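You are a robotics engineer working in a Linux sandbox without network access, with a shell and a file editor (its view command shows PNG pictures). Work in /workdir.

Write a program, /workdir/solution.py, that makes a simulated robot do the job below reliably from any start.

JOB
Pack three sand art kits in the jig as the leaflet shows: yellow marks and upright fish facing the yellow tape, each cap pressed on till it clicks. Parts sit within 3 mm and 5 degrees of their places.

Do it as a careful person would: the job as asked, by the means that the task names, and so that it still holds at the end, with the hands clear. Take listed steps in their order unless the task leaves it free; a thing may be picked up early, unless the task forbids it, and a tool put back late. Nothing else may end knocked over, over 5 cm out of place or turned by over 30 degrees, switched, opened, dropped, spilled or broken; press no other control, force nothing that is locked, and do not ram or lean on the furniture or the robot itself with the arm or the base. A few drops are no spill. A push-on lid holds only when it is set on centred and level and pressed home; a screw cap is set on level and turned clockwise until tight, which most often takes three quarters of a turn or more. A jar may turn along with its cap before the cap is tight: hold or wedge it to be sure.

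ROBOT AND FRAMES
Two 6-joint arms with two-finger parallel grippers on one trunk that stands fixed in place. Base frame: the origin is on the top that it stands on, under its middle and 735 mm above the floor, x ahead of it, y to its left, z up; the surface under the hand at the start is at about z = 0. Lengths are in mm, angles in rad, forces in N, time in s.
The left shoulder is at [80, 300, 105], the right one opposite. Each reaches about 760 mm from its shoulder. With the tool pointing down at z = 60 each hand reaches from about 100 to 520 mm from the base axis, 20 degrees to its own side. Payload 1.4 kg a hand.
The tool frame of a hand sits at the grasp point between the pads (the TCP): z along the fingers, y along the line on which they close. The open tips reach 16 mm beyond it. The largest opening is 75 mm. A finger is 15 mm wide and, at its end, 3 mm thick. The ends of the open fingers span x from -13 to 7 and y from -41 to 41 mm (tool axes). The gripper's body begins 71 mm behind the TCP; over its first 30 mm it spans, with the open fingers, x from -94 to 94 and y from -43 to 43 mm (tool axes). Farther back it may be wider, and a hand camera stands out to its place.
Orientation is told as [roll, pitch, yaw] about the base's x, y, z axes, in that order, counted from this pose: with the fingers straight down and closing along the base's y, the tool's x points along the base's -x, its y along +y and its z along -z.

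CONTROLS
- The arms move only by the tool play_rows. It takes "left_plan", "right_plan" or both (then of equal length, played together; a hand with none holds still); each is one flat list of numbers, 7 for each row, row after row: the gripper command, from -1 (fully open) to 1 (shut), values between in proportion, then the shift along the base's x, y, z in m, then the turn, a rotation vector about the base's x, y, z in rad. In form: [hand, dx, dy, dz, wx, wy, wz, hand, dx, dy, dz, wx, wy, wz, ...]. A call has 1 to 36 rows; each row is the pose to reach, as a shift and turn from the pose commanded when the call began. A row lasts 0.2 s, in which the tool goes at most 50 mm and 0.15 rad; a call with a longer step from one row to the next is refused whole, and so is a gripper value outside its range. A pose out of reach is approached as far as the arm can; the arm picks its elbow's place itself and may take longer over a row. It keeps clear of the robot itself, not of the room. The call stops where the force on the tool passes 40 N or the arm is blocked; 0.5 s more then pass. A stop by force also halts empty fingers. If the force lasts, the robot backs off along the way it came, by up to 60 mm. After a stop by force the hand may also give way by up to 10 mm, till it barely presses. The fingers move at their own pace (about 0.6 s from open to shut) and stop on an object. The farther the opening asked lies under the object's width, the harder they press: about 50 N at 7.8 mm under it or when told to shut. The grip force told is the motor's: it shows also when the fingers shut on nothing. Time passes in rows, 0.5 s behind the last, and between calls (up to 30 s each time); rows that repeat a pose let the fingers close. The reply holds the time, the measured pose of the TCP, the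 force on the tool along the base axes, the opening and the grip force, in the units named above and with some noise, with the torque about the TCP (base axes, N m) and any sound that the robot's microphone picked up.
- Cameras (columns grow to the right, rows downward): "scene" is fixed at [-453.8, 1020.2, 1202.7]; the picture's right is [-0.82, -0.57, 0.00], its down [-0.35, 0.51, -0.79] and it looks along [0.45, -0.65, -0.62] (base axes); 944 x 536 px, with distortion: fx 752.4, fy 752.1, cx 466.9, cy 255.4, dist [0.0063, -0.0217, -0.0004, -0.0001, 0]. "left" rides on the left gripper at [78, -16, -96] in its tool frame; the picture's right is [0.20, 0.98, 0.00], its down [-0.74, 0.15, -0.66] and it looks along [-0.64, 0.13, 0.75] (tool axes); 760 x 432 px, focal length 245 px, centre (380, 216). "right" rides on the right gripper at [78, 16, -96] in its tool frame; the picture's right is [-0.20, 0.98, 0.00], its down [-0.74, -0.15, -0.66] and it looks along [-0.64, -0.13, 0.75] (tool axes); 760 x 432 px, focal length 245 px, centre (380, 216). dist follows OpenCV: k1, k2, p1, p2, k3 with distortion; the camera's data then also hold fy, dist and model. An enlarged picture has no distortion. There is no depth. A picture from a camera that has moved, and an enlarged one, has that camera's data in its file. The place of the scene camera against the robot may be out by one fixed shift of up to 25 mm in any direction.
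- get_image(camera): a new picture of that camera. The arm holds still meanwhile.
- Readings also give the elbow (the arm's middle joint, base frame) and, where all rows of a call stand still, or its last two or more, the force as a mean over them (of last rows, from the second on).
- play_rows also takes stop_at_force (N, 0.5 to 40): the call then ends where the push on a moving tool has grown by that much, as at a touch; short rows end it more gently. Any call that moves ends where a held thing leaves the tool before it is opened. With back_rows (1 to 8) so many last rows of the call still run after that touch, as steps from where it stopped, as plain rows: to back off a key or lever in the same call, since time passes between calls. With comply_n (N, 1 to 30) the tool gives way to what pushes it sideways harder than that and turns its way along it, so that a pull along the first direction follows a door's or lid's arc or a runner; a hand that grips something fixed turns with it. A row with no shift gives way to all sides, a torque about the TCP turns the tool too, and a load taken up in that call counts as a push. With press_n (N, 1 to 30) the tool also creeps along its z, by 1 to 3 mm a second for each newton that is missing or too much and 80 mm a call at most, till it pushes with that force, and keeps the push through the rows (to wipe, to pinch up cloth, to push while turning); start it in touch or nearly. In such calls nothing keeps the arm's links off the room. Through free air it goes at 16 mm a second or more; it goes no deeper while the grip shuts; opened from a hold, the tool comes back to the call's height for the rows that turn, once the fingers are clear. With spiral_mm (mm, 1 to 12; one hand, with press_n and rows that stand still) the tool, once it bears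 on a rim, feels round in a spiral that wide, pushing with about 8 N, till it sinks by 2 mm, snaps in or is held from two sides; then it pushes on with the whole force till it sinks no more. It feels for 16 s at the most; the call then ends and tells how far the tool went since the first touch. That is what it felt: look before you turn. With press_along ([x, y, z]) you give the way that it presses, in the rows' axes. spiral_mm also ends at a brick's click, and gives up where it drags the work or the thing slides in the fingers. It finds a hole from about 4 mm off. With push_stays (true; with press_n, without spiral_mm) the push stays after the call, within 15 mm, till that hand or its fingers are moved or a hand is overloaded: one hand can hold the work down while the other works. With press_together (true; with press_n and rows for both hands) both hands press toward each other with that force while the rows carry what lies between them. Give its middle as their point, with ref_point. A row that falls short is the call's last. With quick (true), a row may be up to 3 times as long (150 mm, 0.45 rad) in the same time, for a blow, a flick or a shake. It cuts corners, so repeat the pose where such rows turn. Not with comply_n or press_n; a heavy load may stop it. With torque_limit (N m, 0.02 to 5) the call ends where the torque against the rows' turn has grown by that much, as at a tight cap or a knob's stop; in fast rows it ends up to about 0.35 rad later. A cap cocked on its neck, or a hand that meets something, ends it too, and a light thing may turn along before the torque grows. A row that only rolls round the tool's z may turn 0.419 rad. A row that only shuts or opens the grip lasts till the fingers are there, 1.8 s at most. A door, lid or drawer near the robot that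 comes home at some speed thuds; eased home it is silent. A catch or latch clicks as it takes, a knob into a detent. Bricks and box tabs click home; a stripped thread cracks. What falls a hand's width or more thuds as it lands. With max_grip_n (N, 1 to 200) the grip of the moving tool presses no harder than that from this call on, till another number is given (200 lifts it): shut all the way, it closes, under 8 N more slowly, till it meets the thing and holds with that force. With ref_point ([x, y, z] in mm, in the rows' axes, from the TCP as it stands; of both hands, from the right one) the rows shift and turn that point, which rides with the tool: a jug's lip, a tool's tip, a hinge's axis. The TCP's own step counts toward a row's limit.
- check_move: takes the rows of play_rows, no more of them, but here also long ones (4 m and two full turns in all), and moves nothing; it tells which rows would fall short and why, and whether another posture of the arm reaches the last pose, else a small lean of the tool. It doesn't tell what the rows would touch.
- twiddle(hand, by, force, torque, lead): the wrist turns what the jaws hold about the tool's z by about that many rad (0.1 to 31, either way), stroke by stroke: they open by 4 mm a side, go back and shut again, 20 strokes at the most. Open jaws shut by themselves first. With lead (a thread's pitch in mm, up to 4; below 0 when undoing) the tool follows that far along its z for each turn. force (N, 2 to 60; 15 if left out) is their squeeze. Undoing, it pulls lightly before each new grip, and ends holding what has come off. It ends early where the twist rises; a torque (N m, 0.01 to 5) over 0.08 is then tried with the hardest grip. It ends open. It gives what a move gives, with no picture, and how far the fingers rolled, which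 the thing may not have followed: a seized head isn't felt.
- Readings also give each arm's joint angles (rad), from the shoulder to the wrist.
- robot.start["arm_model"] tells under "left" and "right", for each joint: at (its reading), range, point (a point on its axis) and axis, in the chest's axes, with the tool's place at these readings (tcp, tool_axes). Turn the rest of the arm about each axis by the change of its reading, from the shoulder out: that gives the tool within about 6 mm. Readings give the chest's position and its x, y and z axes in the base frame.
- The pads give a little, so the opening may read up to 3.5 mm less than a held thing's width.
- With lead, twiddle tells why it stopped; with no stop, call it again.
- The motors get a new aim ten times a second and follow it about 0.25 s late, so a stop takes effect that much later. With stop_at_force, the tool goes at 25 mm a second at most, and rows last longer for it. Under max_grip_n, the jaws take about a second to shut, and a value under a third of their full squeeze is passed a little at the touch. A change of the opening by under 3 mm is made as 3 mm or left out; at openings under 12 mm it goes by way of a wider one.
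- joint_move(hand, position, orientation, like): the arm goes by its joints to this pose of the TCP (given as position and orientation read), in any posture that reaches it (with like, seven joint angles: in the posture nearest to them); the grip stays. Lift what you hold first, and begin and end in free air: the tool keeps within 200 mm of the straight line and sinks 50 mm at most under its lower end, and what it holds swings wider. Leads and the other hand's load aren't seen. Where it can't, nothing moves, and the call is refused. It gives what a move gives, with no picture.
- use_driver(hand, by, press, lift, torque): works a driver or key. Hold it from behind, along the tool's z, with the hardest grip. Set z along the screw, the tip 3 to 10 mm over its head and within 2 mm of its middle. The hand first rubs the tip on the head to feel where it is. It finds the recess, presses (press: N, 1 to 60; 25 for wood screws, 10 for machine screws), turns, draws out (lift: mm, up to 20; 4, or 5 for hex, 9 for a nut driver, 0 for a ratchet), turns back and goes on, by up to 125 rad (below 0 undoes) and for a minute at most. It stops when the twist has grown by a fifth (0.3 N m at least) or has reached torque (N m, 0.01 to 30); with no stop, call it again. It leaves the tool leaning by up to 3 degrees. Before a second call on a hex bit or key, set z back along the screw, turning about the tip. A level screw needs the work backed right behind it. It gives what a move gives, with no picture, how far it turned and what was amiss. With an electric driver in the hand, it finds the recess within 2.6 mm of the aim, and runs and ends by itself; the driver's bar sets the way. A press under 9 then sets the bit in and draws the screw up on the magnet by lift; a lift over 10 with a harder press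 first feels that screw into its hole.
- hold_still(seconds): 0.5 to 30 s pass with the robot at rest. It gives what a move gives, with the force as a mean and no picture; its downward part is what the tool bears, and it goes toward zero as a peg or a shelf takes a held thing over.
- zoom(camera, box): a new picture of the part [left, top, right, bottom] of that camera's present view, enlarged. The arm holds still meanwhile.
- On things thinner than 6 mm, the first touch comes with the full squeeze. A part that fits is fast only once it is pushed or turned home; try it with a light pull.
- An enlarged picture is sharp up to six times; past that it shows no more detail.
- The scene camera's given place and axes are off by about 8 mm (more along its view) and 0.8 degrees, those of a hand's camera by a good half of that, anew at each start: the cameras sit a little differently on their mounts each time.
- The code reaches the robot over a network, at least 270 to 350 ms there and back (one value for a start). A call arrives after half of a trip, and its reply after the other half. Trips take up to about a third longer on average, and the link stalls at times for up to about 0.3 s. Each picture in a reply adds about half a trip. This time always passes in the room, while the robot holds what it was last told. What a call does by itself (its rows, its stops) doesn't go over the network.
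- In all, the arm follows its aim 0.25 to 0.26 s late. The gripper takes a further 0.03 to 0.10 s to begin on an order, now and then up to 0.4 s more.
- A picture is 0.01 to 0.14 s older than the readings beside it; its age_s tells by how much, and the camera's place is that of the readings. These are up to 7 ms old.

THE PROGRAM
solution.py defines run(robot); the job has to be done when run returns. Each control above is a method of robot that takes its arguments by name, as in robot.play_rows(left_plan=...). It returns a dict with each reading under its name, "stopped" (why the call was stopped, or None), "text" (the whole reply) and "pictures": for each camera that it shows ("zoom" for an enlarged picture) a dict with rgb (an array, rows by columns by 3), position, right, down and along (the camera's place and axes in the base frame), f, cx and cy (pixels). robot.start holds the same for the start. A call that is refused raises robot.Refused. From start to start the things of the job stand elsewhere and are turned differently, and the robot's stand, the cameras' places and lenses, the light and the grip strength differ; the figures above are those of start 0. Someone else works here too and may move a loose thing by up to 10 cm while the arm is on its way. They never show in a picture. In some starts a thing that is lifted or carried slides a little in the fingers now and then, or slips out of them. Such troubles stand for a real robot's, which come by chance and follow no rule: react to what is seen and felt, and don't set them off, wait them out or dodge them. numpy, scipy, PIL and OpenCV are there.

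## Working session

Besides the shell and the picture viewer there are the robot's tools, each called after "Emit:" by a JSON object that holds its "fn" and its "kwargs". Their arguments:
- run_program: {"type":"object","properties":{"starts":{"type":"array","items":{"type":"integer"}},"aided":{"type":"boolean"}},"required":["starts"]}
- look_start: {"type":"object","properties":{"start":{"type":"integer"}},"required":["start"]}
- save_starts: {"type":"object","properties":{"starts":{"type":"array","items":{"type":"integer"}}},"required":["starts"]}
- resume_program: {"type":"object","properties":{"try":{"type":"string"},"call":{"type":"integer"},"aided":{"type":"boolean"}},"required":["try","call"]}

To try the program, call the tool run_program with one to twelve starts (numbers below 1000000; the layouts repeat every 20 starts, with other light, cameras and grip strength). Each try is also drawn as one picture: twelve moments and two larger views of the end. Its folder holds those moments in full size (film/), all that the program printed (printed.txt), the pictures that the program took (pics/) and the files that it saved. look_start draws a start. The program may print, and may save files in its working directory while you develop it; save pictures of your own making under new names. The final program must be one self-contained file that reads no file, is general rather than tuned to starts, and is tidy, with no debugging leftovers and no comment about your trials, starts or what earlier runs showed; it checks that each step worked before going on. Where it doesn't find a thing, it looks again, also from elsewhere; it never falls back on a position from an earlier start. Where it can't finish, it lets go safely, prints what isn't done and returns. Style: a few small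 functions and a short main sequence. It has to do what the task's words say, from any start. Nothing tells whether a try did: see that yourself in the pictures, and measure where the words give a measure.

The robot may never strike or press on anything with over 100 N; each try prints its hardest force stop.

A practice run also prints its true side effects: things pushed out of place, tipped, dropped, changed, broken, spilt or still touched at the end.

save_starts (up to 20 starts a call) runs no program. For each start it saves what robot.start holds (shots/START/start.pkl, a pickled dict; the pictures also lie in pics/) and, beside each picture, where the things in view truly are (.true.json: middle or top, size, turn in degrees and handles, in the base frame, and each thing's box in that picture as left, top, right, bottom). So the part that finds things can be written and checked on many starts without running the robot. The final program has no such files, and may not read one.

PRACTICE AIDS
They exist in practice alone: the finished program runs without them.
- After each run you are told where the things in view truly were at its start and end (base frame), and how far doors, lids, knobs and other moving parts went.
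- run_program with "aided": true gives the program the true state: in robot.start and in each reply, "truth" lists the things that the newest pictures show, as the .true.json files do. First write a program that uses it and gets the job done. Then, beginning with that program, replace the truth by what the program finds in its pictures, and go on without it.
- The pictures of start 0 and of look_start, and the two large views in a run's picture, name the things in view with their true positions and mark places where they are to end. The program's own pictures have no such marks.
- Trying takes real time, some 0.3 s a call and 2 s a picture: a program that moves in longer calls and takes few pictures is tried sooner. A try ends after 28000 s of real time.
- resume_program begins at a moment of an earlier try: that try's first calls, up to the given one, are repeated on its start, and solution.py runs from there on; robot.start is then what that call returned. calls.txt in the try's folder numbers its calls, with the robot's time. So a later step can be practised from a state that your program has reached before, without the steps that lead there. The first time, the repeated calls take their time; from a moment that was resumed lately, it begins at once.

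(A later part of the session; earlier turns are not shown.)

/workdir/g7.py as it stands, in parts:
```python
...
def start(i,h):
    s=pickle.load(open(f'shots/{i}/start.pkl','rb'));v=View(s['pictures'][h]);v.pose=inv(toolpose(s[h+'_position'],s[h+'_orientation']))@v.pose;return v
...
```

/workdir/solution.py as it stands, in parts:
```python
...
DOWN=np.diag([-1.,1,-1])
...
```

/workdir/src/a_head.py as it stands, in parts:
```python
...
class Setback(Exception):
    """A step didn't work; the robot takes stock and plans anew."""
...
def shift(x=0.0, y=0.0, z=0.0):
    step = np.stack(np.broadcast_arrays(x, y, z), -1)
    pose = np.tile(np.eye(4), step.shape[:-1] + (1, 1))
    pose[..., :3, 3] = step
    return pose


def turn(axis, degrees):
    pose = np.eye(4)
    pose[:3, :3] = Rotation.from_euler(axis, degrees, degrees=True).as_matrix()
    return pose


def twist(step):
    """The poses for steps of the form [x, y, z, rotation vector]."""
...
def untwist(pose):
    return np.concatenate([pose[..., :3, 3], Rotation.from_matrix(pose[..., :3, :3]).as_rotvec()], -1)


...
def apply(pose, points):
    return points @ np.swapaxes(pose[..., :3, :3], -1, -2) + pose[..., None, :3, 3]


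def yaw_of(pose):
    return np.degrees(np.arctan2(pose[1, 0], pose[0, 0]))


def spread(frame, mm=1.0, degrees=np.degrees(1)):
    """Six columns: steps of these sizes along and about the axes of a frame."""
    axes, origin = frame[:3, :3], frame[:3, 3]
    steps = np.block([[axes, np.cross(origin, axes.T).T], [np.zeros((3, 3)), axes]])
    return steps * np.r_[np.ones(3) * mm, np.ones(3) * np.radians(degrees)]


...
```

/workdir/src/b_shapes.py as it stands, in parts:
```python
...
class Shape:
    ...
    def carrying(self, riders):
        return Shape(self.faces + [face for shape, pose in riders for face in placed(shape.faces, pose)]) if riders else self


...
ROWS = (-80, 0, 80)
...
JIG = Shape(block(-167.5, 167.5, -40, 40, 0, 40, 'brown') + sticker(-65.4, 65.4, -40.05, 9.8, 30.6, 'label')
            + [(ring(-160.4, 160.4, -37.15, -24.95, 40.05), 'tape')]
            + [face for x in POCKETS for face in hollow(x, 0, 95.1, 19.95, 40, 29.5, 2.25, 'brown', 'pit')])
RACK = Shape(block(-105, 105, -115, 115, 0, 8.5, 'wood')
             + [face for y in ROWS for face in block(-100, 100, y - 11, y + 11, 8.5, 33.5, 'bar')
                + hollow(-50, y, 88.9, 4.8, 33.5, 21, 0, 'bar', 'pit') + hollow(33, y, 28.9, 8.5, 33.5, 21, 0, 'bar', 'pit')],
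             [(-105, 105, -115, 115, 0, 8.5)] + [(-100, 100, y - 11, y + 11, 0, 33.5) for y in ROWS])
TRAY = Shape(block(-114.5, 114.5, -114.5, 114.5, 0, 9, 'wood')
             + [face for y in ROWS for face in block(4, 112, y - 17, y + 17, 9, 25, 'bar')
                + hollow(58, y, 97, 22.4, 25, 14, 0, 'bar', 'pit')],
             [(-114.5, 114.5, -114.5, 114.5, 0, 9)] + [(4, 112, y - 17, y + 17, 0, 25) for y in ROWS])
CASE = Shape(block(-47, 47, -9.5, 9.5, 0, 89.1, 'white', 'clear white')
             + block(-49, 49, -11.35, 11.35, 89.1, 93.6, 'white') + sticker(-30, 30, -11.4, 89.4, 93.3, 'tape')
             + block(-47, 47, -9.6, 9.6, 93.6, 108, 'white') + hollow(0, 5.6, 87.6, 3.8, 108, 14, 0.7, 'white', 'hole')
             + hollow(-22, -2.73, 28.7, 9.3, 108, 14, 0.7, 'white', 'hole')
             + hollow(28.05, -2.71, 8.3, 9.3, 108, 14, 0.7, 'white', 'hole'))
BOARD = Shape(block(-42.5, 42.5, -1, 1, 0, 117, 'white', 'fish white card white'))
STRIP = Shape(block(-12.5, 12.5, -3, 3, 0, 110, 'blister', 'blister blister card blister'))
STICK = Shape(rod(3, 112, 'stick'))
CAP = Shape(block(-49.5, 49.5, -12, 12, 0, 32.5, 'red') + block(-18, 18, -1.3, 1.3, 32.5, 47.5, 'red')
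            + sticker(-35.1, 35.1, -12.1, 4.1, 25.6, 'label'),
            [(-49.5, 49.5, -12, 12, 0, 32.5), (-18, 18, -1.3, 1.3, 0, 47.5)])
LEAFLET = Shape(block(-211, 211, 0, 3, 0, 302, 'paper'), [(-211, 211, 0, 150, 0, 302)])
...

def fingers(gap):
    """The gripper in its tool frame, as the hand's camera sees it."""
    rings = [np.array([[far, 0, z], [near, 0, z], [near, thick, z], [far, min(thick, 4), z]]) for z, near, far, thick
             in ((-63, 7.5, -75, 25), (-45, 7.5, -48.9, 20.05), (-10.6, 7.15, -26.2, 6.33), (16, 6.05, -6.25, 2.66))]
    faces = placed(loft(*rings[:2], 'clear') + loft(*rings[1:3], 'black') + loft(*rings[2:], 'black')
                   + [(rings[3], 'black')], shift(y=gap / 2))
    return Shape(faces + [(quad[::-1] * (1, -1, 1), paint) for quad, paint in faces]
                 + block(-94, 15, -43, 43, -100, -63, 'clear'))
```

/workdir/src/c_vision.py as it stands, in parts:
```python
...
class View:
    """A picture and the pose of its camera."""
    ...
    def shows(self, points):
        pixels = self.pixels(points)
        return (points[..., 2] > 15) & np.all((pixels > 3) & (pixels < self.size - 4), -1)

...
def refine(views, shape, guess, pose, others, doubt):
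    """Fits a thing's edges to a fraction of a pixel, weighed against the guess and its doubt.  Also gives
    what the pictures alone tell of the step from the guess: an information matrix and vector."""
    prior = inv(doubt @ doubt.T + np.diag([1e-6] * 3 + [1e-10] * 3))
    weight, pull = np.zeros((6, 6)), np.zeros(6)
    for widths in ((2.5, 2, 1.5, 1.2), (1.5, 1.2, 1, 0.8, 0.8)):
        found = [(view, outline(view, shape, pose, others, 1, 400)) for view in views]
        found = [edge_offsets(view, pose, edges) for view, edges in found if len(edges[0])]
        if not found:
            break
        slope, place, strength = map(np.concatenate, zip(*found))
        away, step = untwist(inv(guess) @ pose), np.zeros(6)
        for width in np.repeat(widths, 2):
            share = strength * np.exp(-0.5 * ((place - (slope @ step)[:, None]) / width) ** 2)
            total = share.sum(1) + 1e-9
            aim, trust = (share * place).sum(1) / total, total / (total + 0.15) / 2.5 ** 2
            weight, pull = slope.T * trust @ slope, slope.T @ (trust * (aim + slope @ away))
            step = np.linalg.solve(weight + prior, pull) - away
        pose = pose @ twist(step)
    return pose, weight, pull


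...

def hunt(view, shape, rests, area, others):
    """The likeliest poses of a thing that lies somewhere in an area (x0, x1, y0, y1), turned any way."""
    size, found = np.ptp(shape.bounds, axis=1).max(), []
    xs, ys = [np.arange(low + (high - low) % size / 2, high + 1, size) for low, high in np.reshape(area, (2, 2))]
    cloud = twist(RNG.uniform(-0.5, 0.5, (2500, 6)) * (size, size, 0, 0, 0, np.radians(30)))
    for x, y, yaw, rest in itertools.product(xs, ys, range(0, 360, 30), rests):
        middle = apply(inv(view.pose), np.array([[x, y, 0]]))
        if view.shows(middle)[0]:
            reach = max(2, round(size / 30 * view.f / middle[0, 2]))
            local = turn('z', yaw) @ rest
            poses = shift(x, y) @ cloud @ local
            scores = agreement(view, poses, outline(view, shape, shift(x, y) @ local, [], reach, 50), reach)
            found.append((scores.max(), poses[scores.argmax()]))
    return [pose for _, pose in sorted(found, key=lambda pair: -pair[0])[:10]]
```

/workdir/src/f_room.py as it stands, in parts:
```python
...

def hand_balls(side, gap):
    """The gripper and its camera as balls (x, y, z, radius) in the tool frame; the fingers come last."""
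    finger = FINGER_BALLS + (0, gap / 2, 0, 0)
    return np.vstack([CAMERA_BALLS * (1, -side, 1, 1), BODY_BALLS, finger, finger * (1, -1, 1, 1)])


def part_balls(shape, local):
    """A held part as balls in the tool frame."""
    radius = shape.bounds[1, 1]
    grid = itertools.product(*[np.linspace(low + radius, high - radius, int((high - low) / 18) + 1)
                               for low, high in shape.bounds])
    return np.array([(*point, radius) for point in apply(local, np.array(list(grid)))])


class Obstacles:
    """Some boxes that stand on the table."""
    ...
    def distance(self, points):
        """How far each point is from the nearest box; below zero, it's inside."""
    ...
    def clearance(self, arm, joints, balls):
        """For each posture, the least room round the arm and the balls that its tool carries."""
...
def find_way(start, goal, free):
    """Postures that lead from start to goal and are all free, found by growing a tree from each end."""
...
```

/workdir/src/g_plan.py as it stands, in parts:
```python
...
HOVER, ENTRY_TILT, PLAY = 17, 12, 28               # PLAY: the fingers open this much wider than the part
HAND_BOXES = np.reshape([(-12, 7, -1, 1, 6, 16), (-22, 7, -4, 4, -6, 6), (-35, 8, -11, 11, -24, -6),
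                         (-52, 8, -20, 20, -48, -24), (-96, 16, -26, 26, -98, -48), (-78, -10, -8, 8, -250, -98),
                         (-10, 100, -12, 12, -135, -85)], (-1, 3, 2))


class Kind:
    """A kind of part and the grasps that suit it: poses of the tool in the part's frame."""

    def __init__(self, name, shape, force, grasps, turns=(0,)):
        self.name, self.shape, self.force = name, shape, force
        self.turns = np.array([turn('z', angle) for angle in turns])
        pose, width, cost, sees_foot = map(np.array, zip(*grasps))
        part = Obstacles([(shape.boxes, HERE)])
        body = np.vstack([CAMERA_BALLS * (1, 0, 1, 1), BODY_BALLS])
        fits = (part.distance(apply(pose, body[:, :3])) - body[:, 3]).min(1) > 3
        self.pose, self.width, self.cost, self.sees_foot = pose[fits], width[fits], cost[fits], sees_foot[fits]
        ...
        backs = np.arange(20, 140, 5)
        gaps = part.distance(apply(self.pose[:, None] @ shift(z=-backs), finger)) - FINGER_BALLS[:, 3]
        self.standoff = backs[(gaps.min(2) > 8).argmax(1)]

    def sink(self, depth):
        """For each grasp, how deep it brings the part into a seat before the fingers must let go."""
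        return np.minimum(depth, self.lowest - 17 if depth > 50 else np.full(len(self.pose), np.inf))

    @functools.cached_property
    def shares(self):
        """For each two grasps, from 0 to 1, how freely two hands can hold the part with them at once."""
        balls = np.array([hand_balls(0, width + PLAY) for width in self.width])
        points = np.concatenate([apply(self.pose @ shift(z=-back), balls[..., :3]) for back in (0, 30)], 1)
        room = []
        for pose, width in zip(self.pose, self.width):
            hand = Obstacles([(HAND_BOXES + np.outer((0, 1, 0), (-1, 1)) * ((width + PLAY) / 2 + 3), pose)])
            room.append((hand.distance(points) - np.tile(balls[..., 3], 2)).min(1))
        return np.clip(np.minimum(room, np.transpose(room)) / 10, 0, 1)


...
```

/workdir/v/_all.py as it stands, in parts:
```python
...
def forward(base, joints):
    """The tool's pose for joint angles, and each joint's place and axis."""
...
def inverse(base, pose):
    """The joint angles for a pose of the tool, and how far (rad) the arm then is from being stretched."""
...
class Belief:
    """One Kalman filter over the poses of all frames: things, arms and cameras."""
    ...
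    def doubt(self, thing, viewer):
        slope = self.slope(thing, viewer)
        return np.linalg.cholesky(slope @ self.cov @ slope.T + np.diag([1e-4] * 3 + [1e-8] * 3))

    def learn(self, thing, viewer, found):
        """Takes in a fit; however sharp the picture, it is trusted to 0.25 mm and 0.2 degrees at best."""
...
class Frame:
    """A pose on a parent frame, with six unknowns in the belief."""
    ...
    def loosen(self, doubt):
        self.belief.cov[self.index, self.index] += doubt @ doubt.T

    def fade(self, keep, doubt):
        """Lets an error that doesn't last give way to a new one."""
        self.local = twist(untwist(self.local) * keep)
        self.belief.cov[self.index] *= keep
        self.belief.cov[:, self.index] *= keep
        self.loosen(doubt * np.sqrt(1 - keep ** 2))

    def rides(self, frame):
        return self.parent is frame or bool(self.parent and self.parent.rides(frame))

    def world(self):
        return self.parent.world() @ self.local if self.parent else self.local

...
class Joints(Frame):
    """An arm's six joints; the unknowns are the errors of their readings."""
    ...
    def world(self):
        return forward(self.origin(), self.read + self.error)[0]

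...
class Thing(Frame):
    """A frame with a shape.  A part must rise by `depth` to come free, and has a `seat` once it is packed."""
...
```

```bash
cd /workdir && cat > src/h_arm.py <<'E'


# ---------------------------------------------------------------- an arm

SLOP = spread(HERE, 1.3, 0.5)    # what the joints' errors leave unexplained of the tool's pose
Hold = namedtuple('Hold', 'part grasp gap')


class Arm:
    def __init__(self, cell, name, side):
        self.cell, self.name, self.side = cell, name, side
        self.base = np.array([60, 300 * side, 105.0])
        self.joints = Joints(cell.belief, Frame(cell.belief, None, shift(*self.base), spread(HERE, 8, 0)))
        self.tool = Thing(cell.belief, None, self.joints, HERE, SLOP)
        self.grip, self.hold = -1, None
        self.read(cell.robot.start)
        self.lens = View(cell.robot.start['pictures'][name])
        self.camera = Frame(cell.belief, self.tool, inv(self.told) @ self.lens.pose, spread(HERE, 4, 0.3))

    def read(self, reply):
        self.told = shift(*reply[self.name + '_position']) @ turn('xyz', np.degrees(reply[self.name + '_orientation'])) @ DOWN
        self.gap, joints = reply[self.name + '_finger_gap'], inverse(self.base, self.told)[0]
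        self.tool.fade(np.exp(-np.linalg.norm(joints - self.joints.read)), SLOP)
        self.joints.read, self.tool.shape = joints, fingers(round(self.gap))

    def posture(self):
        return self.joints.read + self.joints.error

    def solve(self, poses):
        """The postures for poses of the tool, and how far (rad) they keep from the arm's limits."""
        joints, slack = inverse(self.joints.origin(), poses @ inv(self.tool.local))
        read = joints - self.joints.error
        return joints, np.minimum(np.minimum(read - LOWER, UPPER - read).min(-1), slack)

    def balls(self):
        balls = hand_balls(self.side, self.gap)
        return np.vstack([balls, part_balls(self.hold.part.shape, self.hold.part.local)]) if self.hold else balls

    def boxes(self):
        tool, places, _ = forward(self.joints.origin(), self.posture())
        links = np.vstack([np.linspace(places[1], places[2], 4), np.linspace(places[2], places[3], 4)[1:], places[4:5]])
        return [(links[..., None] + (-40, 40), HERE), (hand_boxes(self.gap), tool)]

    def play(self, steps, **options):
        """Plays rows (shift in mm, turn) that count from where the tool is."""
        plan = np.c_[np.full(len(steps), self.grip), steps * (1e-3, 1e-3, 1e-3, 1, 1, 1)]
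        reply = self.cell.robot.play_rows(**{self.name + '_plan': plan.ravel().tolist()}, **options)
        for arm in self.cell.arms:
            arm.read(reply)
        if self.hold and self.gap < self.hold.gap - max(0.6, self.hold.gap / 4):
            raise Setback('a part slipped out of the fingers')
        if reply['stopped'] and not options:
            raise Setback(reply['stopped'])
        return reply

    def follow(self, postures, pace=40):
        """Takes the tool through some postures, by at most `pace` mm a row."""
        poses = np.vstack([[self.told], forward(self.base, np.array(postures) - self.joints.error)[0]])
        steps = untwist(inv(poses[:-1]) @ poses[1:])
        lasts = np.maximum(np.linalg.norm(steps[:, :3], axis=1) / pace, np.linalg.norm(steps[:, 3:], axis=1) / 0.12)
        clock = np.r_[0, np.cumsum(lasts + 1e-6)]
        place = np.interp(np.linspace(0, clock[-1], int(clock[-1]) + 2)[1:], clock, np.arange(len(poses)))
        leg = np.minimum(place.astype(int), len(steps) - 1)
        rows, origin = poses[leg] @ twist(steps[leg] * (place - leg)[:, None]), self.told
        for chunk in np.array_split(rows, len(rows) // 24 + 1):
            self.play(np.c_[chunk[:, :3, 3] - origin[:3, 3], untwist(chunk @ inv(origin))[:, 3:]])
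            origin = chunk[-1]

    def slide(self, *poses, pace=15):
        """Moves the tool straight through some poses nearby."""
        joints, margin = self.solve(np.array(poses))
        if margin.min() < -0.04:
            raise Setback('a pose is out of reach')
        self.follow(joints, pace)

    def travel(self, goal):
        """Goes to a posture, round whatever is in the way."""
        obstacles, balls = self.cell.obstacles(self), self.balls()
        ends = np.array([self.posture(), goal])
        room = obstacles.clearance(self, ends, balls) - 1

        def free(joints):
            needed = (room + 30 * np.linalg.norm(joints[:, None] - ends, axis=2)).min(1)
            return obstacles.clearance(self, joints, balls) > np.minimum(needed, 18)

        self.follow(find_way(*ends, free))

    def reach(self, pose):
        joints, margin = self.solve(pose)
        if margin < -0.02:
            raise Setback('a pose is out of reach')
        self.travel(joints)

    def park(self):
        rest = np.array([1.6 * self.side, -0.3, 1.85, 1.2, 0, 0])
        if abs(self.posture() - rest).max() > 0.2:
            self.travel(rest)

    def look_down_on(self, point, distance):
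        """Brings the camera to one of the places from which it sees a point well."""
        tilts = RNG.normal(size=(4000, 6)) * (0, 0, 0, 0.45, 0.45, 0)
        rolls = RNG.uniform((0, 0, 0.85 * distance, 0, 0, -np.pi), (0, 0, 1.15 * distance, 0, 0, np.pi), (4000, 6))
        cameras = shift(*point) @ twist(tilts[np.argsort(dot(tilts, tilts))]) @ twist(rolls) @ DOWN @ turn('x', -20)
        joints, margin = self.solve(cameras @ inv(self.camera.local))
        joints = joints[margin > 0.1][:300]
        joints = joints[self.cell.obstacles(self).clearance(self, joints, self.balls()) > 30] if len(joints) else joints
        if not len(joints):
            raise Setback('no place to look from')
        self.travel(joints[RNG.integers(len(joints) // 3 + 1)])

    def set_gap(self, gap, force=200):
        self.grip = float(np.clip(1 - 2 * gap / 75, -1, 1))
        self.play(np.zeros((1, 6)), max_grip_n=force)

    def picture(self, points=None):
        """A new view; with points, it is enlarged round them."""
        if points is None:
            return View(self.cell.robot.get_image(camera=self.name)['pictures'][self.name])
        pixels, size = self.lens.pixels(apply(inv(self.camera.world()), points)), self.lens.size
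        half = size / 2 * np.clip(((np.ptp(pixels, axis=0) + 25) / size).max(), 0.25, 0.8)
        middle = np.clip((pixels.min(0) + pixels.max(0)) / 2, half, size - half)
        box = np.r_[middle - half, middle + half].round().astype(int).tolist()
        return View(self.cell.robot.zoom(camera=self.name, box=box)['pictures']['zoom'])
E
cat > src/i_cell.py <<'E'


# ---------------------------------------------------------------- the work place

TRUNK = np.reshape([(-150, 48, -48, 48, 0, 70), (-150, 25, -30, 30, 0, 800), (20, 100, 260, 340, 0, 130),
                    (20, 100, -340, -260, 0, 130), (-900, -130, -900, 900, 0, 900), (730, 900, -900, 900, 0, 900)], (-1, 3, 2))
UNEXPLORED = np.reshape([(110, 900, -900, 900, 0, 135), (480, 900, -900, 900, 0, 200), (520, 900, -900, 900, 0, 280),
                         (-900, 900, -999, -750, 0, 900), (-900, 900, 750, 999, 0, 900)], (-1, 3, 2))
TABLE_AREA = (100, 520, -620, 620)


def level_doubt(pose, mm, degrees, rise=0.0, tilt=0.0):
    """The doubt of a thing that may have slid and turned on the table."""
    return spread(inv(pose) @ shift(*pose[:3, 3]), (mm, mm, rise), (tilt, tilt, degrees))


class Cell:
    """The robot and all that it knows of the table."""

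    def __init__(self, robot):
        self.robot, self.belief, self.things, self.failures = robot, Belief(), [], []
        self.keep_out = UNEXPLORED
        self.arms = [Arm(self, 'left', 1), Arm(self, 'right', -1)]
        self.probe = Thing(self.belief, None, None, HERE, 0 * HERE[:1, :1])

    def add(self, shape, parent=None, local=HERE, doubt=np.zeros((6, 6)), depth=0):
        self.things.append(Thing(self.belief, shape, parent, local, doubt, depth))
        return self.things[-1]

    def all(self, *shapes):
        return [thing for thing in self.things if thing.shape in shapes]

    def obstacles(self, arm=None, but=None):
        """What a moving arm must keep clear of; with no arm given, only what stands on the table."""
        tools = [other.tool for other in self.arms if arm in (other, None)]
        boxes = [(thing.shape.boxes, thing.world()) for thing in self.things if thing is not but and thing.parent not in tools]
        boxes += [box for other in self.arms if other.tool not in tools for box in other.boxes()]
        return Obstacles(boxes + [(TRUNK, HERE), (self.keep_out, HERE)])

    def riders(self, thing):
        return [(rider.shape, inv(thing.world()) @ rider.world()) for rider in self.things if rider.rides(thing)]

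    def measure(self, arm, views, thing, stand_in=None):
        """Fits a thing to views from an arm's camera, near to where it, or a stand-in, is believed to be."""
        for view in views:
            view.pose = arm.camera.world()
        others = [(other.shape, other.world()) for other in self.things + [arm.tool for arm in self.arms]
                  if other is not thing and not other.rides(thing)]
        frame = stand_in or thing
        return fit(views, thing.shape, self.riders(thing), frame.world(), others, self.belief.doubt(frame, arm.camera))

    def observe(self, arm, views, thing):
        """Learns a thing's pose from the views, and tells whether they show it."""
        found = self.measure(arm, views, thing)
        seen = found.merit > 0.3 and found.count > 30
        if seen:
            self.belief.learn(thing, arm.camera, found)
        return seen

    def look(self, arm):
        """Takes a picture and brings the jig, rack and tray, and with them the arm, up to date."""
        view = arm.picture()
        for thing in self.all(JIG, RACK, TRAY):
            thing.loosen(level_doubt(thing.world(), 0.4, 0.1))
            if view.shows(apply(inv(arm.camera.world()) @ thing.world(), thing.shape.marks)).mean() > 0.7:
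                self.observe(arm, [view], thing)
        return view

    def find(self, arm, view, thing, rests, area, least):
        """Searches a view for a thing that lies anywhere in an area, and tells whether it was found."""
        view.pose, best = arm.camera.world(), (least, None, None)
        taken = Obstacles([(TRUNK, HERE)] + [(other.shape.boxes, other.world()) for other in self.things
                                             if other is not thing and not other.rides(thing)])
        size = np.ptp(thing.shape.bounds, axis=1).max()
        for pose in hunt(view, thing.shape.carrying(self.riders(thing)), rests, area):
            self.probe.put(None, pose, level_doubt(pose, size / 25, 5, *(4, 3) * (size < 200)))
            found = self.measure(arm, [view], thing, self.probe)
            merit = found.merit * view.shows(apply(inv(view.pose) @ found.pose, thing.shape.marks)).mean()
            if merit > best[0] and taken.distance(apply(found.pose, thing.shape.bounds.mean(1)[None]))[0] > 0:
                best = merit, pose, found
        _, pose, found = best
        if found:
            thing.put(None, pose, level_doubt(pose, 60, 20, *(4, 3) * (size < 200)))
            self.belief.learn(thing, arm.camera, found)
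        return bool(found)
E
python - <<'E'
s=open('src/i_cell.py').read()
s=s.replace("0 * HERE[:1, :1]","np.zeros((6, 6))").replace("rests, area, others","rests, area")
open('src/i_cell.py','w').write(s)
s=open('src/c_vision.py').read()
s=s.replace("def hunt(view, shape, rests, area, others)","def hunt(view, shape, rests, area)")
open('src/c_vision.py','w').write(s)
s=open('src/b_shapes.py').read()
s=s.replace("def fingers(gap):","@functools.cache\ndef fingers(gap):")
open('src/b_shapes.py','w').write(s)
s=open('src/g_plan.py').read()
i=s.index('HAND_BOXES = ');j=s.index('\n\nclass Kind')
s=s[:i]+s[j:]
s=s.replace("Obstacles([(HAND_BOXES + np.outer((0, 1, 0), (-1, 1)) * ((width + PLAY) / 2 + 3), pose)])","Obstacles([(hand_boxes(width + PLAY), pose)])")
open('src/g_plan.py','w').write(s)
s=open('src/f_room.py').read()
s=s.replace('''

def hand_balls(''','''HAND_BOXES = np.reshape([(-12, 7, -1, 1, 6, 16), (-22, 7, -4, 4, -6, 6), (-35, 8, -11, 11, -24, -6),
                         (-52, 8, -20, 20, -48, -24), (-96, 16, -26, 26, -98, -48), (-78, -10, -8, 8, -250, -98),
                         (-10, 100, -12, 12, -135, -85)], (-1, 3, 2))


def hand_boxes(gap):
    return HAND_BOXES + np.outer((0, 1, 0), (-1, 1)) * (gap / 2 + 3)


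def hand_balls(''',1)
open('src/f_room.py','w').write(s)
E
cat > devtail.py <<'E'


# ---- development only
import pickle, time, traceback, sys
np.set_printoptions(precision=2,suppress=True,linewidth=200)
LOG=[];NAMES={id(v):k for k,v in list(globals().items()) if isinstance(v,Shape)}
def nm(s): return NAMES.get(id(s),'fingers')
def gapof(s): return None if id(s) in NAMES else round(2*float(s.quads[8,0,1]))
def ref(s): return nm(s) if id(s) in NAMES else gapof(s)
STATE={'n':0,'out':open('log.txt','w'),'cell':None}
def say(*a): print(*a,file=STATE['out'],flush=True)
class Rec:
    def __init__(s,robot): s.r=robot;s.start=robot.start;s.Refused=robot.Refused
    def __getattr__(s,k):
        def call(**a):
            r=getattr(s.r,k)(**a);STATE['n']+=1;STATE['last']=r
            for p in r.get('pictures',{}).values(): p['n']=STATE['n']
            if 'truth' in r: LOG.append(('truth',STATE['n'],r['truth']))
            if k=='play_rows':
                h='left' if 'left_plan' in a else 'right';pl=np.reshape(a[h+'_plan'],(-1,7))
                o={x:y for x,y in a.items() if 'plan' not in x}
                extra={x:y for x,y in r.items() if not x.startswith(('left_','right_','chest')) and x not in('text','pictures','truth','time') and y is not None}
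                say(f"#{STATE['n']} t={r['time']:.0f} {h} rows={len(pl)} d={pl[-1,1:4]*1000} p={np.array(r[h+'_position'])} f={np.array(r[h+'_contact_force'])} gap={r[h+'_finger_gap']}",o or '',extra or '')
                if r['stopped'] or 'press_n' in o or 'ound' in r['text'] or 'heard' in r['text']: say('   TEXT',' | '.join(l for l in r['text'].split('\n') if not l.startswith(('left_','right_','chest','time')))[:600])
            else: say(f"#{STATE['n']} {k}",a)
            return r
        return call
_vi=View.__init__
def _vinit(s,p):
    _vi(s,p);s.n=p.get('n',0);s.told=s.pose.copy()
View.__init__=_vinit
_fit=fit
def fit(views,shape,riders,guess,others,doubt):
    f=_fit(views,shape,riders,guess,others,doubt)
    LOG.append(('fit',STATE['n'],[(v.n,v.pose.copy(),v.told[:3,3],v.f,v.centre) for v in views],ref(shape),[(ref(s),p) for s,p in riders],guess,[(ref(s),p.astype(np.float32)) for s,p in others],doubt,tuple(f)))
    d=untwist(inv(guess)@f.pose);d[3:]=np.degrees(d[3:]);sd=np.sqrt((doubt**2).sum(1));sd[3:]=np.degrees(sd[3:])
    if not STATE.get('quiet'): say(f'    fit[{len(LOG)-1}] {nm(shape)} merit {f.merit:.2f} n {f.count} step {d} sd {sd}')
    return f
_find=Cell.find
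def _f(s,arm,view,thing,*a):
    STATE['quiet']=1;k=len(LOG);r=_find(s,arm,view,thing,*a);STATE['quiet']=0
    m=sorted([(round(float(l[-1][0]),2),i+k) for i,l in enumerate(LOG[k:]) if l[0]=='fit'])[::-1][:4]
    say('    find',nm(thing.shape),r,m,thing.world()[:3,3],round(yaw_of(thing.world()),1),thing.world()[2,:3]);return r
Cell.find=_f
def _wrap(name):
    f=globals()[name]
    def g(*a,**k):
        say('>>',name,*[getattr(x,'name',None) or (nm(x.shape)+str(x.world()[:3,3].round()) if isinstance(x,Thing) else x if isinstance(x,(int,np.integer)) else '') for x in a]);return f(*a,**k)
    globals()[name]=g
for _n in ('survey','take','put','hand_over','recover','press_home','check'):
    if _n in globals(): _wrap(_n)
_ci=Cell.__init__
def _c(s,r): STATE['cell']=s;_ci(s,r)
Cell.__init__=_c
_si=Setback.__init__
def _s(s,*a): say('!! SETBACK',*a);_si(s,*a)
Setback.__init__=_s
_run=run
def run(robot):
    t0=time.process_time()
    try: _run(Rec(robot))
    except Exception: traceback.print_exc(file=sys.stdout);traceback.print_exc(file=STATE['out'])
    c=STATE['cell']
    for t in c.things: say('END',nm(t.shape),apply(t.world(),t.shape.bounds.mean(1)[None])[0],round(yaw_of(t.world()),1),bool(t.seat))
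    for a in c.arms: say('ARM',a.name,np.degrees(a.joints.error),a.joints.origin()-a.base,a.camera.local[:3,3])
    print('cpu %.0f calls %d'%(time.process_time()-t0,STATE['n']))
    pickle.dump(LOG,open('log.pkl','wb'))
E
cat > build.sh <<'E'
#!/bin/bash
cd /workdir; if [ "$1" = final ]; then cat src/[a-z]_*.py > solution.py; else cat src/[a-z]_*.py devtail.py > solution.py; fi; python -m py_compile solution.py && wc -l solution.py
E
chmod +x build.sh
cat > src/j_survey.py <<'E'


# ---------------------------------------------------------------- finding the things

RACK_SLOTS = ((BOARD, -50, (0.8, 1, 0.3), (1.5, 0.3, 0.8)), (STRIP, 33, (1, 1, 0.3), (2.5, 1.5, 3)), (STICK, 85, (1, 1, 0.3), (3, 3, 0)))
LYING = [turn('x', -90) @ shift(y=-12), turn('x', 90) @ shift(y=12)]
CAP_RESTS = [shift(z=9) @ rest for rest in [HERE] + LYING]


def near(thing, reach):
    return (thing.world()[:2, 3:] + (-reach, reach)).ravel()


def survey(cell):
    """Finds the jig, the rack, the tray and the leaflet, which may stand anywhere."""
    jig, rack, tray, leaflet = missing = [cell.add(shape, None, shift(z=-2000)) for shape in (JIG, RACK, TRAY, LEAFLET)]
    for y in ROWS:
        cell.add(CASE, tray, shift(58, y, 11), spread(HERE, (0.8, 0.8, 0.3), (0.5, 0.3, 0.8)), 14)
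        for shape, x, mm, degrees in RACK_SLOTS:
            cell.add(shape, rack, shift(x, y, 12), spread(HERE, mm, degrees), 21.5)
    for arm in cell.arms:
        arm.slide(shift(z=max(185 - arm.told[2, 3], 0)) @ arm.tool.world())
        arm.park()
    for y in (-350, 200, -120, 400, -250, 50, -400, 300, 0, 150):
        arm = cell.arms[y < 0]
        arm.look_down_on((330, y, 0), 430)
        view = cell.look(arm)
        cell.observe(arm, [view], arm.tool)
        missing = [thing for thing in missing
                   if not cell.find(arm, view, thing, [turn('x', -30 * (thing is leaflet))], TABLE_AREA, 0.5)]
        arm.park()
        if not missing:
            break
    else:
        raise Setback('the jig, rack, tray or leaflet is not to be seen')
    ys = np.concatenate([apply(thing.world(), thing.shape.marks)[:, 1] for thing in (jig, rack, tray)])
    cell.keep_out = np.reshape([(150, 900, -999, ys.min() - 25, 0, 90), (150, 900, ys.max() + 40, 999, 0, 80),
                                (-900, 900, -999, ys.min() - 230, 0, 900), (-900, 900, ys.max() + 400, 1999, 0, 900)], (-1, 3, 2))
    for arm in cell.arms:
        for thing in sorted((jig, rack, tray), key=lambda thing: -arm.side * thing.world()[1, 3])[:2] * 2:
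            arm.look_down_on(thing.world()[:3, 3], 330)
            view = cell.look(arm)
            cell.observe(arm, [view], arm.tool)
            if thing is tray and not cell.all(CAP):
                view = arm.picture(apply(tray.world(), TRAY.marks * 1.3))
                for _ in range(3):
                    cell.find(arm, view, cell.add(CAP, None, shift(z=-2000), depth=10), CAP_RESTS, near(tray, 160), 0.4)
        arm.park()


def run(robot):
    survey(Cell(robot))
E
./build.sh
```

```text
1088 solution.py
```

Emit:
{"fn": "run_program", "kwargs": {"starts": [0,1,5,7], "aided": true}}

```text
start 0: the program ran to its end; ended at 0 s after 0 calls; force stops 0; side effects: none; picture: runs/008_start0/film.png
truly, at the start (base frame, mm): packing jig middle [253.0, -101.0, 20.0], turned 89.0 degrees; clear kit case middle [215.0, 137.0, 65.0], turned -90.0 degrees; fish picture board middle [214.0, -375.0, 71.0], turned -90.0 degrees; carded sand strip middle [215.0, -458.0, 67.0], turned -90.0 degrees; long peeling stick middle [213.0, -509.0, 68.0], turned -90.0 degrees; clear kit case middle [295.0, 137.0, 65.0], turned -90.0 degrees; fish picture board middle [294.0, -375.0, 71.0], turned -90.0 degrees; carded sand strip middle [295.0, -458.0, 67.0], turned -90.0 degrees; long peeling stick middle [294.0, -512.0, 68.0], turned -90.0 degrees; clear kit case middle [375.0, 137.0, 65.0], turned -90.0 degrees; fish picture board middle [377.0, -375.0, 71.0], turned -90.0 degrees; carded sand strip middle [375.0, -458.0, 67.0], turned -90.0 degrees; long peeling stick middle [376.0, -508.0, 68.0], turned -90.0 degrees; red header cap middle [215.0, 255.0, 33.0], turned -90.0 degrees; red header cap middle [302.0, 293.0, 21.0], turned 113.0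 degrees; red header cap middle [360.0, 296.0, 21.0], turned -93.0 degrees
truly, at the end (base frame, mm): packing jig middle [253.0, -101.0, 20.0], turned 89.0 degrees; clear kit case middle [215.0, 137.0, 65.0], turned -90.0 degrees; fish picture board middle [214.0, -375.0, 71.0], turned -90.0 degrees; carded sand strip middle [215.0, -458.0, 67.0], turned -90.0 degrees; long peeling stick middle [213.0, -509.0, 68.0], turned -90.0 degrees; clear kit case middle [295.0, 137.0, 65.0], turned -90.0 degrees; fish picture board middle [294.0, -375.0, 71.0], turned -90.0 degrees; carded sand strip middle [295.0, -458.0, 67.0], turned -90.0 degrees; long peeling stick middle [294.0, -512.0, 68.0], turned -90.0 degrees; clear kit case middle [375.0, 137.0, 65.0], turned -90.0 degrees; fish picture board middle [377.0, -375.0, 71.0], turned -90.0 degrees; carded sand strip middle [375.0, -458.0, 67.0], turned -90.0 degrees; long peeling stick middle [376.0, -508.0, 68.0], turned -90.0 degrees; red header cap middle [215.0, 255.0, 33.0], turned -90.0 degrees; red header cap middle [302.0, 293.0, 21.0], turned 113.0 degrees; red header cap middle [360.0, 296.0, 21.0], turned -93.0 degrees
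Traceback (most recent call last):
  File "solution.py", line 1082, in run
    try: _run(Rec(robot))
         ~~~~^^^^^^^^^^^^
  File "solution.py", line 1021, in run
    survey(Cell(robot))
    ~~~~~~^^^^^^^^^^^^^
  File "solution.py", line 1069, in g
    say('>>',name,*[getattr(x,'name',None) or (nm(x.shape)+str(x.world()[:3,3].round()) if isinstance(x,Thing) else x if isinstance(x,(int,np.integer)) else '') for x in a]);return f(*a,**k)
                                                                                                                                                                                     ~^^^^^^^^
  File "solution.py", line 991, in survey
    arm.slide(shift(z=max(185 - arm.told[2, 3], 0)) @ arm.tool.world())
    ~~~~~~~~~^^^^^^^^^^^^^^^^^^^^^^^^^^^^^^^^^^^^^^^^^^^^^^^^^^^^^^^^^^
  File "solution.py", line 834, in slide
    raise Setback('a pose is out of reach')
<run_path>.Setback: a pose is out of reach
cpu 0 calls 0

start 1: the program ran to its end; ended at 0 s after 0 calls; force stops 0; side effects: none; picture: runs/008_start1/film.png
truly, at the start (base frame, mm): packing jig middle [263.0, 152.0, 20.0], turned 61.0 degrees; clear kit case middle [217.0, 395.0, 65.0], turned -91.0 degrees; fish picture board middle [214.0, -125.0, 71.0], turned -90.0 degrees; carded sand strip middle [215.0, -208.0, 67.0], turned -90.0 degrees; long peeling stick middle [213.0, -259.0, 68.0], turned -90.0 degrees; clear kit case middle [297.0, 394.0, 65.0], turned -91.0 degrees; fish picture board middle [294.0, -125.0, 71.0], turned -90.0 degrees; carded sand strip middle [295.0, -208.0, 67.0], turned -90.0 degrees; long peeling stick middle [294.0, -262.0, 68.0], turned -90.0 degrees; clear kit case middle [377.0, 393.0, 65.0], turned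 -91.0 degrees; fish picture board middle [377.0, -125.0, 71.0], turned -90.0 degrees; carded sand strip middle [375.0, -208.0, 67.0], turned -90.0 degrees; long peeling stick middle [373.0, -258.0, 68.0], turned -90.0 degrees; red header cap middle [218.0, 513.0, 33.0], turned -91.0 degrees; red header cap middle [325.0, 524.0, 21.0], turned 99.0 degrees; red header cap middle [402.0, 542.0, 21.0], turned -144.0 degrees
truly, at the end (base frame, mm): packing jig middle [263.0, 152.0, 20.0], turned 61.0 degrees; clear kit case middle [217.0, 395.0, 65.0], turned -91.0 degrees; fish picture board middle [214.0, -125.0, 71.0], turned -90.0 degrees; carded sand strip middle [215.0, -208.0, 67.0], turned -90.0 degrees; long peeling stick middle [213.0, -259.0, 68.0], turned -90.0 degrees; clear kit case middle [297.0, 394.0, 65.0], turned -91.0 degrees; fish picture board middle [294.0, -125.0, 71.0], turned -90.0 degrees; carded sand strip middle [295.0, -208.0, 67.0], turned -90.0 degrees; long peeling stick middle [294.0, -262.0, 68.0], turned -90.0 degrees; clear kit case middle [377.0, 393.0, 65.0], turned -91.0 degrees; fish picture board middle [377.0, -125.0, 71.0], turned -90.0 degrees; carded sand strip middle [375.0, -208.0, 67.0], turned -90.0 degrees; long peeling stick middle [373.0, -258.0, 68.0], turned -90.0 degrees; red header cap middle [218.0, 513.0, 33.0], turned -91.0 degrees; red header cap middle [325.0, 524.0, 21.0], turned 99.0 degrees; red header cap middle [402.0, 542.0, 21.0], turned -144.0 degrees
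Traceback (most recent call last):
  File "solution.py", line 1082, in run
    try: _run(Rec(robot))
         ~~~~^^^^^^^^^^^^
  File "solution.py", line 1021, in run
    survey(Cell(robot))
    ~~~~~~^^^^^^^^^^^^^
  File "solution.py", line 1069, in g
    say('>>',name,*[getattr(x,'name',None) or (nm(x.shape)+str(x.world()[:3,3].round()) if isinstance(x,Thing) else x if isinstance(x,(int,np.integer)) else '') for x in a]);return f(*a,**k)
                                                                                                                                                                                     ~^^^^^^^^
  File "solution.py", line 991, in survey
    arm.slide(shift(z=max(185 - arm.told[2, 3], 0)) @ arm.tool.world())
    ~~~~~~~~~^^^^^^^^^^^^^^^^^^^^^^^^^^^^^^^^^^^^^^^^^^^^^^^^^^^^^^^^^^
  File "solution.py", line 834, in slide
    raise Setback('a pose is out of reach')
<run_path>.Setback: a pose is out of reach
cpu 0 calls 0

start 5: the program ran to its end; ended at 0 s after 0 calls; force stops 0; side effects: none; picture: runs/008_start5/film.png
truly, at the start (base frame, mm): packing jig middle [275.0, 180.0, 20.0], turned -90.0 degrees; clear kit case middle [215.0, 437.0, 65.0], turned -90.0 degrees; fish picture board middle [214.0, -75.0, 71.0], turned -90.0 degrees; carded sand strip middle [215.0, -158.0, 67.0], turned -90.0 degrees; long peeling stick middle [213.0, -209.0, 68.0], turned -90.0 degrees; clear kit case middle [295.0, 437.0, 65.0], turned -90.0 degrees; fish picture board middle [294.0, -75.0, 71.0], turned -90.0 degrees; carded sand strip middle [295.0, -158.0, 67.0], turned -90.0 degrees; long peeling stick middle [294.0, -212.0, 68.0], turned -90.0 degrees; clear kit case middle [375.0, 437.0, 65.0], turned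 -90.0 degrees; fish picture board middle [377.0, -75.0, 71.0], turned -90.0 degrees; carded sand strip middle [375.0, -158.0, 67.0], turned -90.0 degrees; long peeling stick middle [376.0, -208.0, 68.0], turned -90.0 degrees; red header cap middle [215.0, 555.0, 33.0], turned -90.0 degrees; red header cap middle [312.0, 591.0, 21.0], turned -105.0 degrees; red header cap middle [390.0, 562.0, 21.0], turned -52.0 degrees
truly, at the end (base frame, mm): packing jig middle [275.0, 180.0, 20.0], turned -90.0 degrees; clear kit case middle [215.0, 437.0, 65.0], turned -90.0 degrees; fish picture board middle [214.0, -75.0, 71.0], turned -90.0 degrees; carded sand strip middle [215.0, -158.0, 67.0], turned -90.0 degrees; long peeling stick middle [213.0, -209.0, 68.0], turned -90.0 degrees; clear kit case middle [295.0, 437.0, 65.0], turned -90.0 degrees; fish picture board middle [294.0, -75.0, 71.0], turned -90.0 degrees; carded sand strip middle [295.0, -158.0, 67.0], turned -90.0 degrees; long peeling stick middle [294.0, -212.0, 68.0], turned -90.0 degrees; clear kit case middle [375.0, 437.0, 65.0], turned -90.0 degrees; fish picture board middle [377.0, -75.0, 71.0], turned -90.0 degrees; carded sand strip middle [375.0, -158.0, 67.0], turned -90.0 degrees; long peeling stick middle [376.0, -208.0, 68.0], turned -90.0 degrees; red header cap middle [215.0, 555.0, 33.0], turned -90.0 degrees; red header cap middle [312.0, 591.0, 21.0], turned -105.0 degrees; red header cap middle [390.0, 562.0, 21.0], turned -52.0 degrees
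Traceback (most recent call last):
  File "solution.py", line 1082, in run
    try: _run(Rec(robot))
         ~~~~^^^^^^^^^^^^
  File "solution.py", line 1021, in run
    survey(Cell(robot))
    ~~~~~~^^^^^^^^^^^^^
  File "solution.py", line 1069, in g
    say('>>',name,*[getattr(x,'name',None) or (nm(x.shape)+str(x.world()[:3,3].round()) if isinstance(x,Thing) else x if isinstance(x,(int,np.integer)) else '') for x in a]);return f(*a,**k)
                                                                                                                                                                                     ~^^^^^^^^
  File "solution.py", line 991, in survey
    arm.slide(shift(z=max(185 - arm.told[2, 3], 0)) @ arm.tool.world())
    ~~~~~~~~~^^^^^^^^^^^^^^^^^^^^^^^^^^^^^^^^^^^^^^^^^^^^^^^^^^^^^^^^^^
  File "solution.py", line 834, in slide
    raise Setback('a pose is out of reach')
<run_path>.Setback: a pose is out of reach
cpu 0 calls 0

start 7: the program ran to its end; ended at 0 s after 0 calls; force stops 0; side effects: none; picture: runs/008_start7/film.png
truly, at the start (base frame, mm): packing jig middle [261.0, -95.0, 20.0], turned -166.0 degrees; clear kit case middle [219.0, 145.0, 65.0], turned -85.0 degrees; fish picture board middle [214.0, -375.0, 71.0], turned -90.0 degrees; carded sand strip middle [215.0, -458.0, 67.0], turned -90.0 degrees; long peeling stick middle [213.0, -509.0, 68.0], turned -90.0 degrees; clear kit case middle [298.0, 152.0, 65.0], turned -85.0 degrees; fish picture board middle [294.0, -375.0, 71.0], turned -90.0 degrees; carded sand strip middle [295.0, -458.0, 67.0], turned -90.0 degrees; long peeling stick middle [294.0, -512.0, 68.0], turned -90.0 degrees; clear kit case middle [378.0, 159.0, 65.0], turned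 -85.0 degrees; fish picture board middle [377.0, -375.0, 71.0], turned -90.0 degrees; carded sand strip middle [375.0, -458.0, 67.0], turned -90.0 degrees; long peeling stick middle [376.0, -508.0, 68.0], turned -90.0 degrees; red header cap middle [214.0, 250.0, 21.0], turned 176.0 degrees; red header cap middle [288.0, 269.0, 33.0], turned -85.0 degrees; red header cap middle [368.0, 277.0, 33.0], turned -85.0 degrees
truly, at the end (base frame, mm): packing jig middle [261.0, -95.0, 20.0], turned -166.0 degrees; clear kit case middle [219.0, 145.0, 65.0], turned -85.0 degrees; fish picture board middle [214.0, -375.0, 71.0], turned -90.0 degrees; carded sand strip middle [215.0, -458.0, 67.0], turned -90.0 degrees; long peeling stick middle [213.0, -509.0, 68.0], turned -90.0 degrees; clear kit case middle [298.0, 152.0, 65.0], turned -85.0 degrees; fish picture board middle [294.0, -375.0, 71.0], turned -90.0 degrees; carded sand strip middle [295.0, -458.0, 67.0], turned -90.0 degrees; long peeling stick middle [294.0, -512.0, 68.0], turned -90.0 degrees; clear kit case middle [378.0, 159.0, 65.0], turned -85.0 degrees; fish picture board middle [377.0, -375.0, 71.0], turned -90.0 degrees; carded sand strip middle [375.0, -458.0, 67.0], turned -90.0 degrees; long peeling stick middle [376.0, -508.0, 68.0], turned -90.0 degrees; red header cap middle [214.0, 250.0, 21.0], turned 176.0 degrees; red header cap middle [288.0, 269.0, 33.0], turned -85.0 degrees; red header cap middle [368.0, 277.0, 33.0], turned -85.0 degrees
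Traceback (most recent call last):
  File "solution.py", line 1082, in run
    try: _run(Rec(robot))
         ~~~~^^^^^^^^^^^^
  File "solution.py", line 1021, in run
    survey(Cell(robot))
    ~~~~~~^^^^^^^^^^^^^
  File "solution.py", line 1069, in g
    say('>>',name,*[getattr(x,'name',None) or (nm(x.shape)+str(x.world()[:3,3].round()) if isinstance(x,Thing) else x if isinstance(x,(int,np.integer)) else '') for x in a]);return f(*a,**k)
                                                                                                                                                                                     ~^^^^^^^^
  File "solution.py", line 991, in survey
    arm.slide(shift(z=max(185 - arm.told[2, 3], 0)) @ arm.tool.world())
    ~~~~~~~~~^^^^^^^^^^^^^^^^^^^^^^^^^^^^^^^^^^^^^^^^^^^^^^^^^^^^^^^^^^
  File "solution.py", line 834, in slide
    raise Setback('a pose is out of reach')
<run_path>.Setback: a pose is out of reach
cpu 0 calls 0
```

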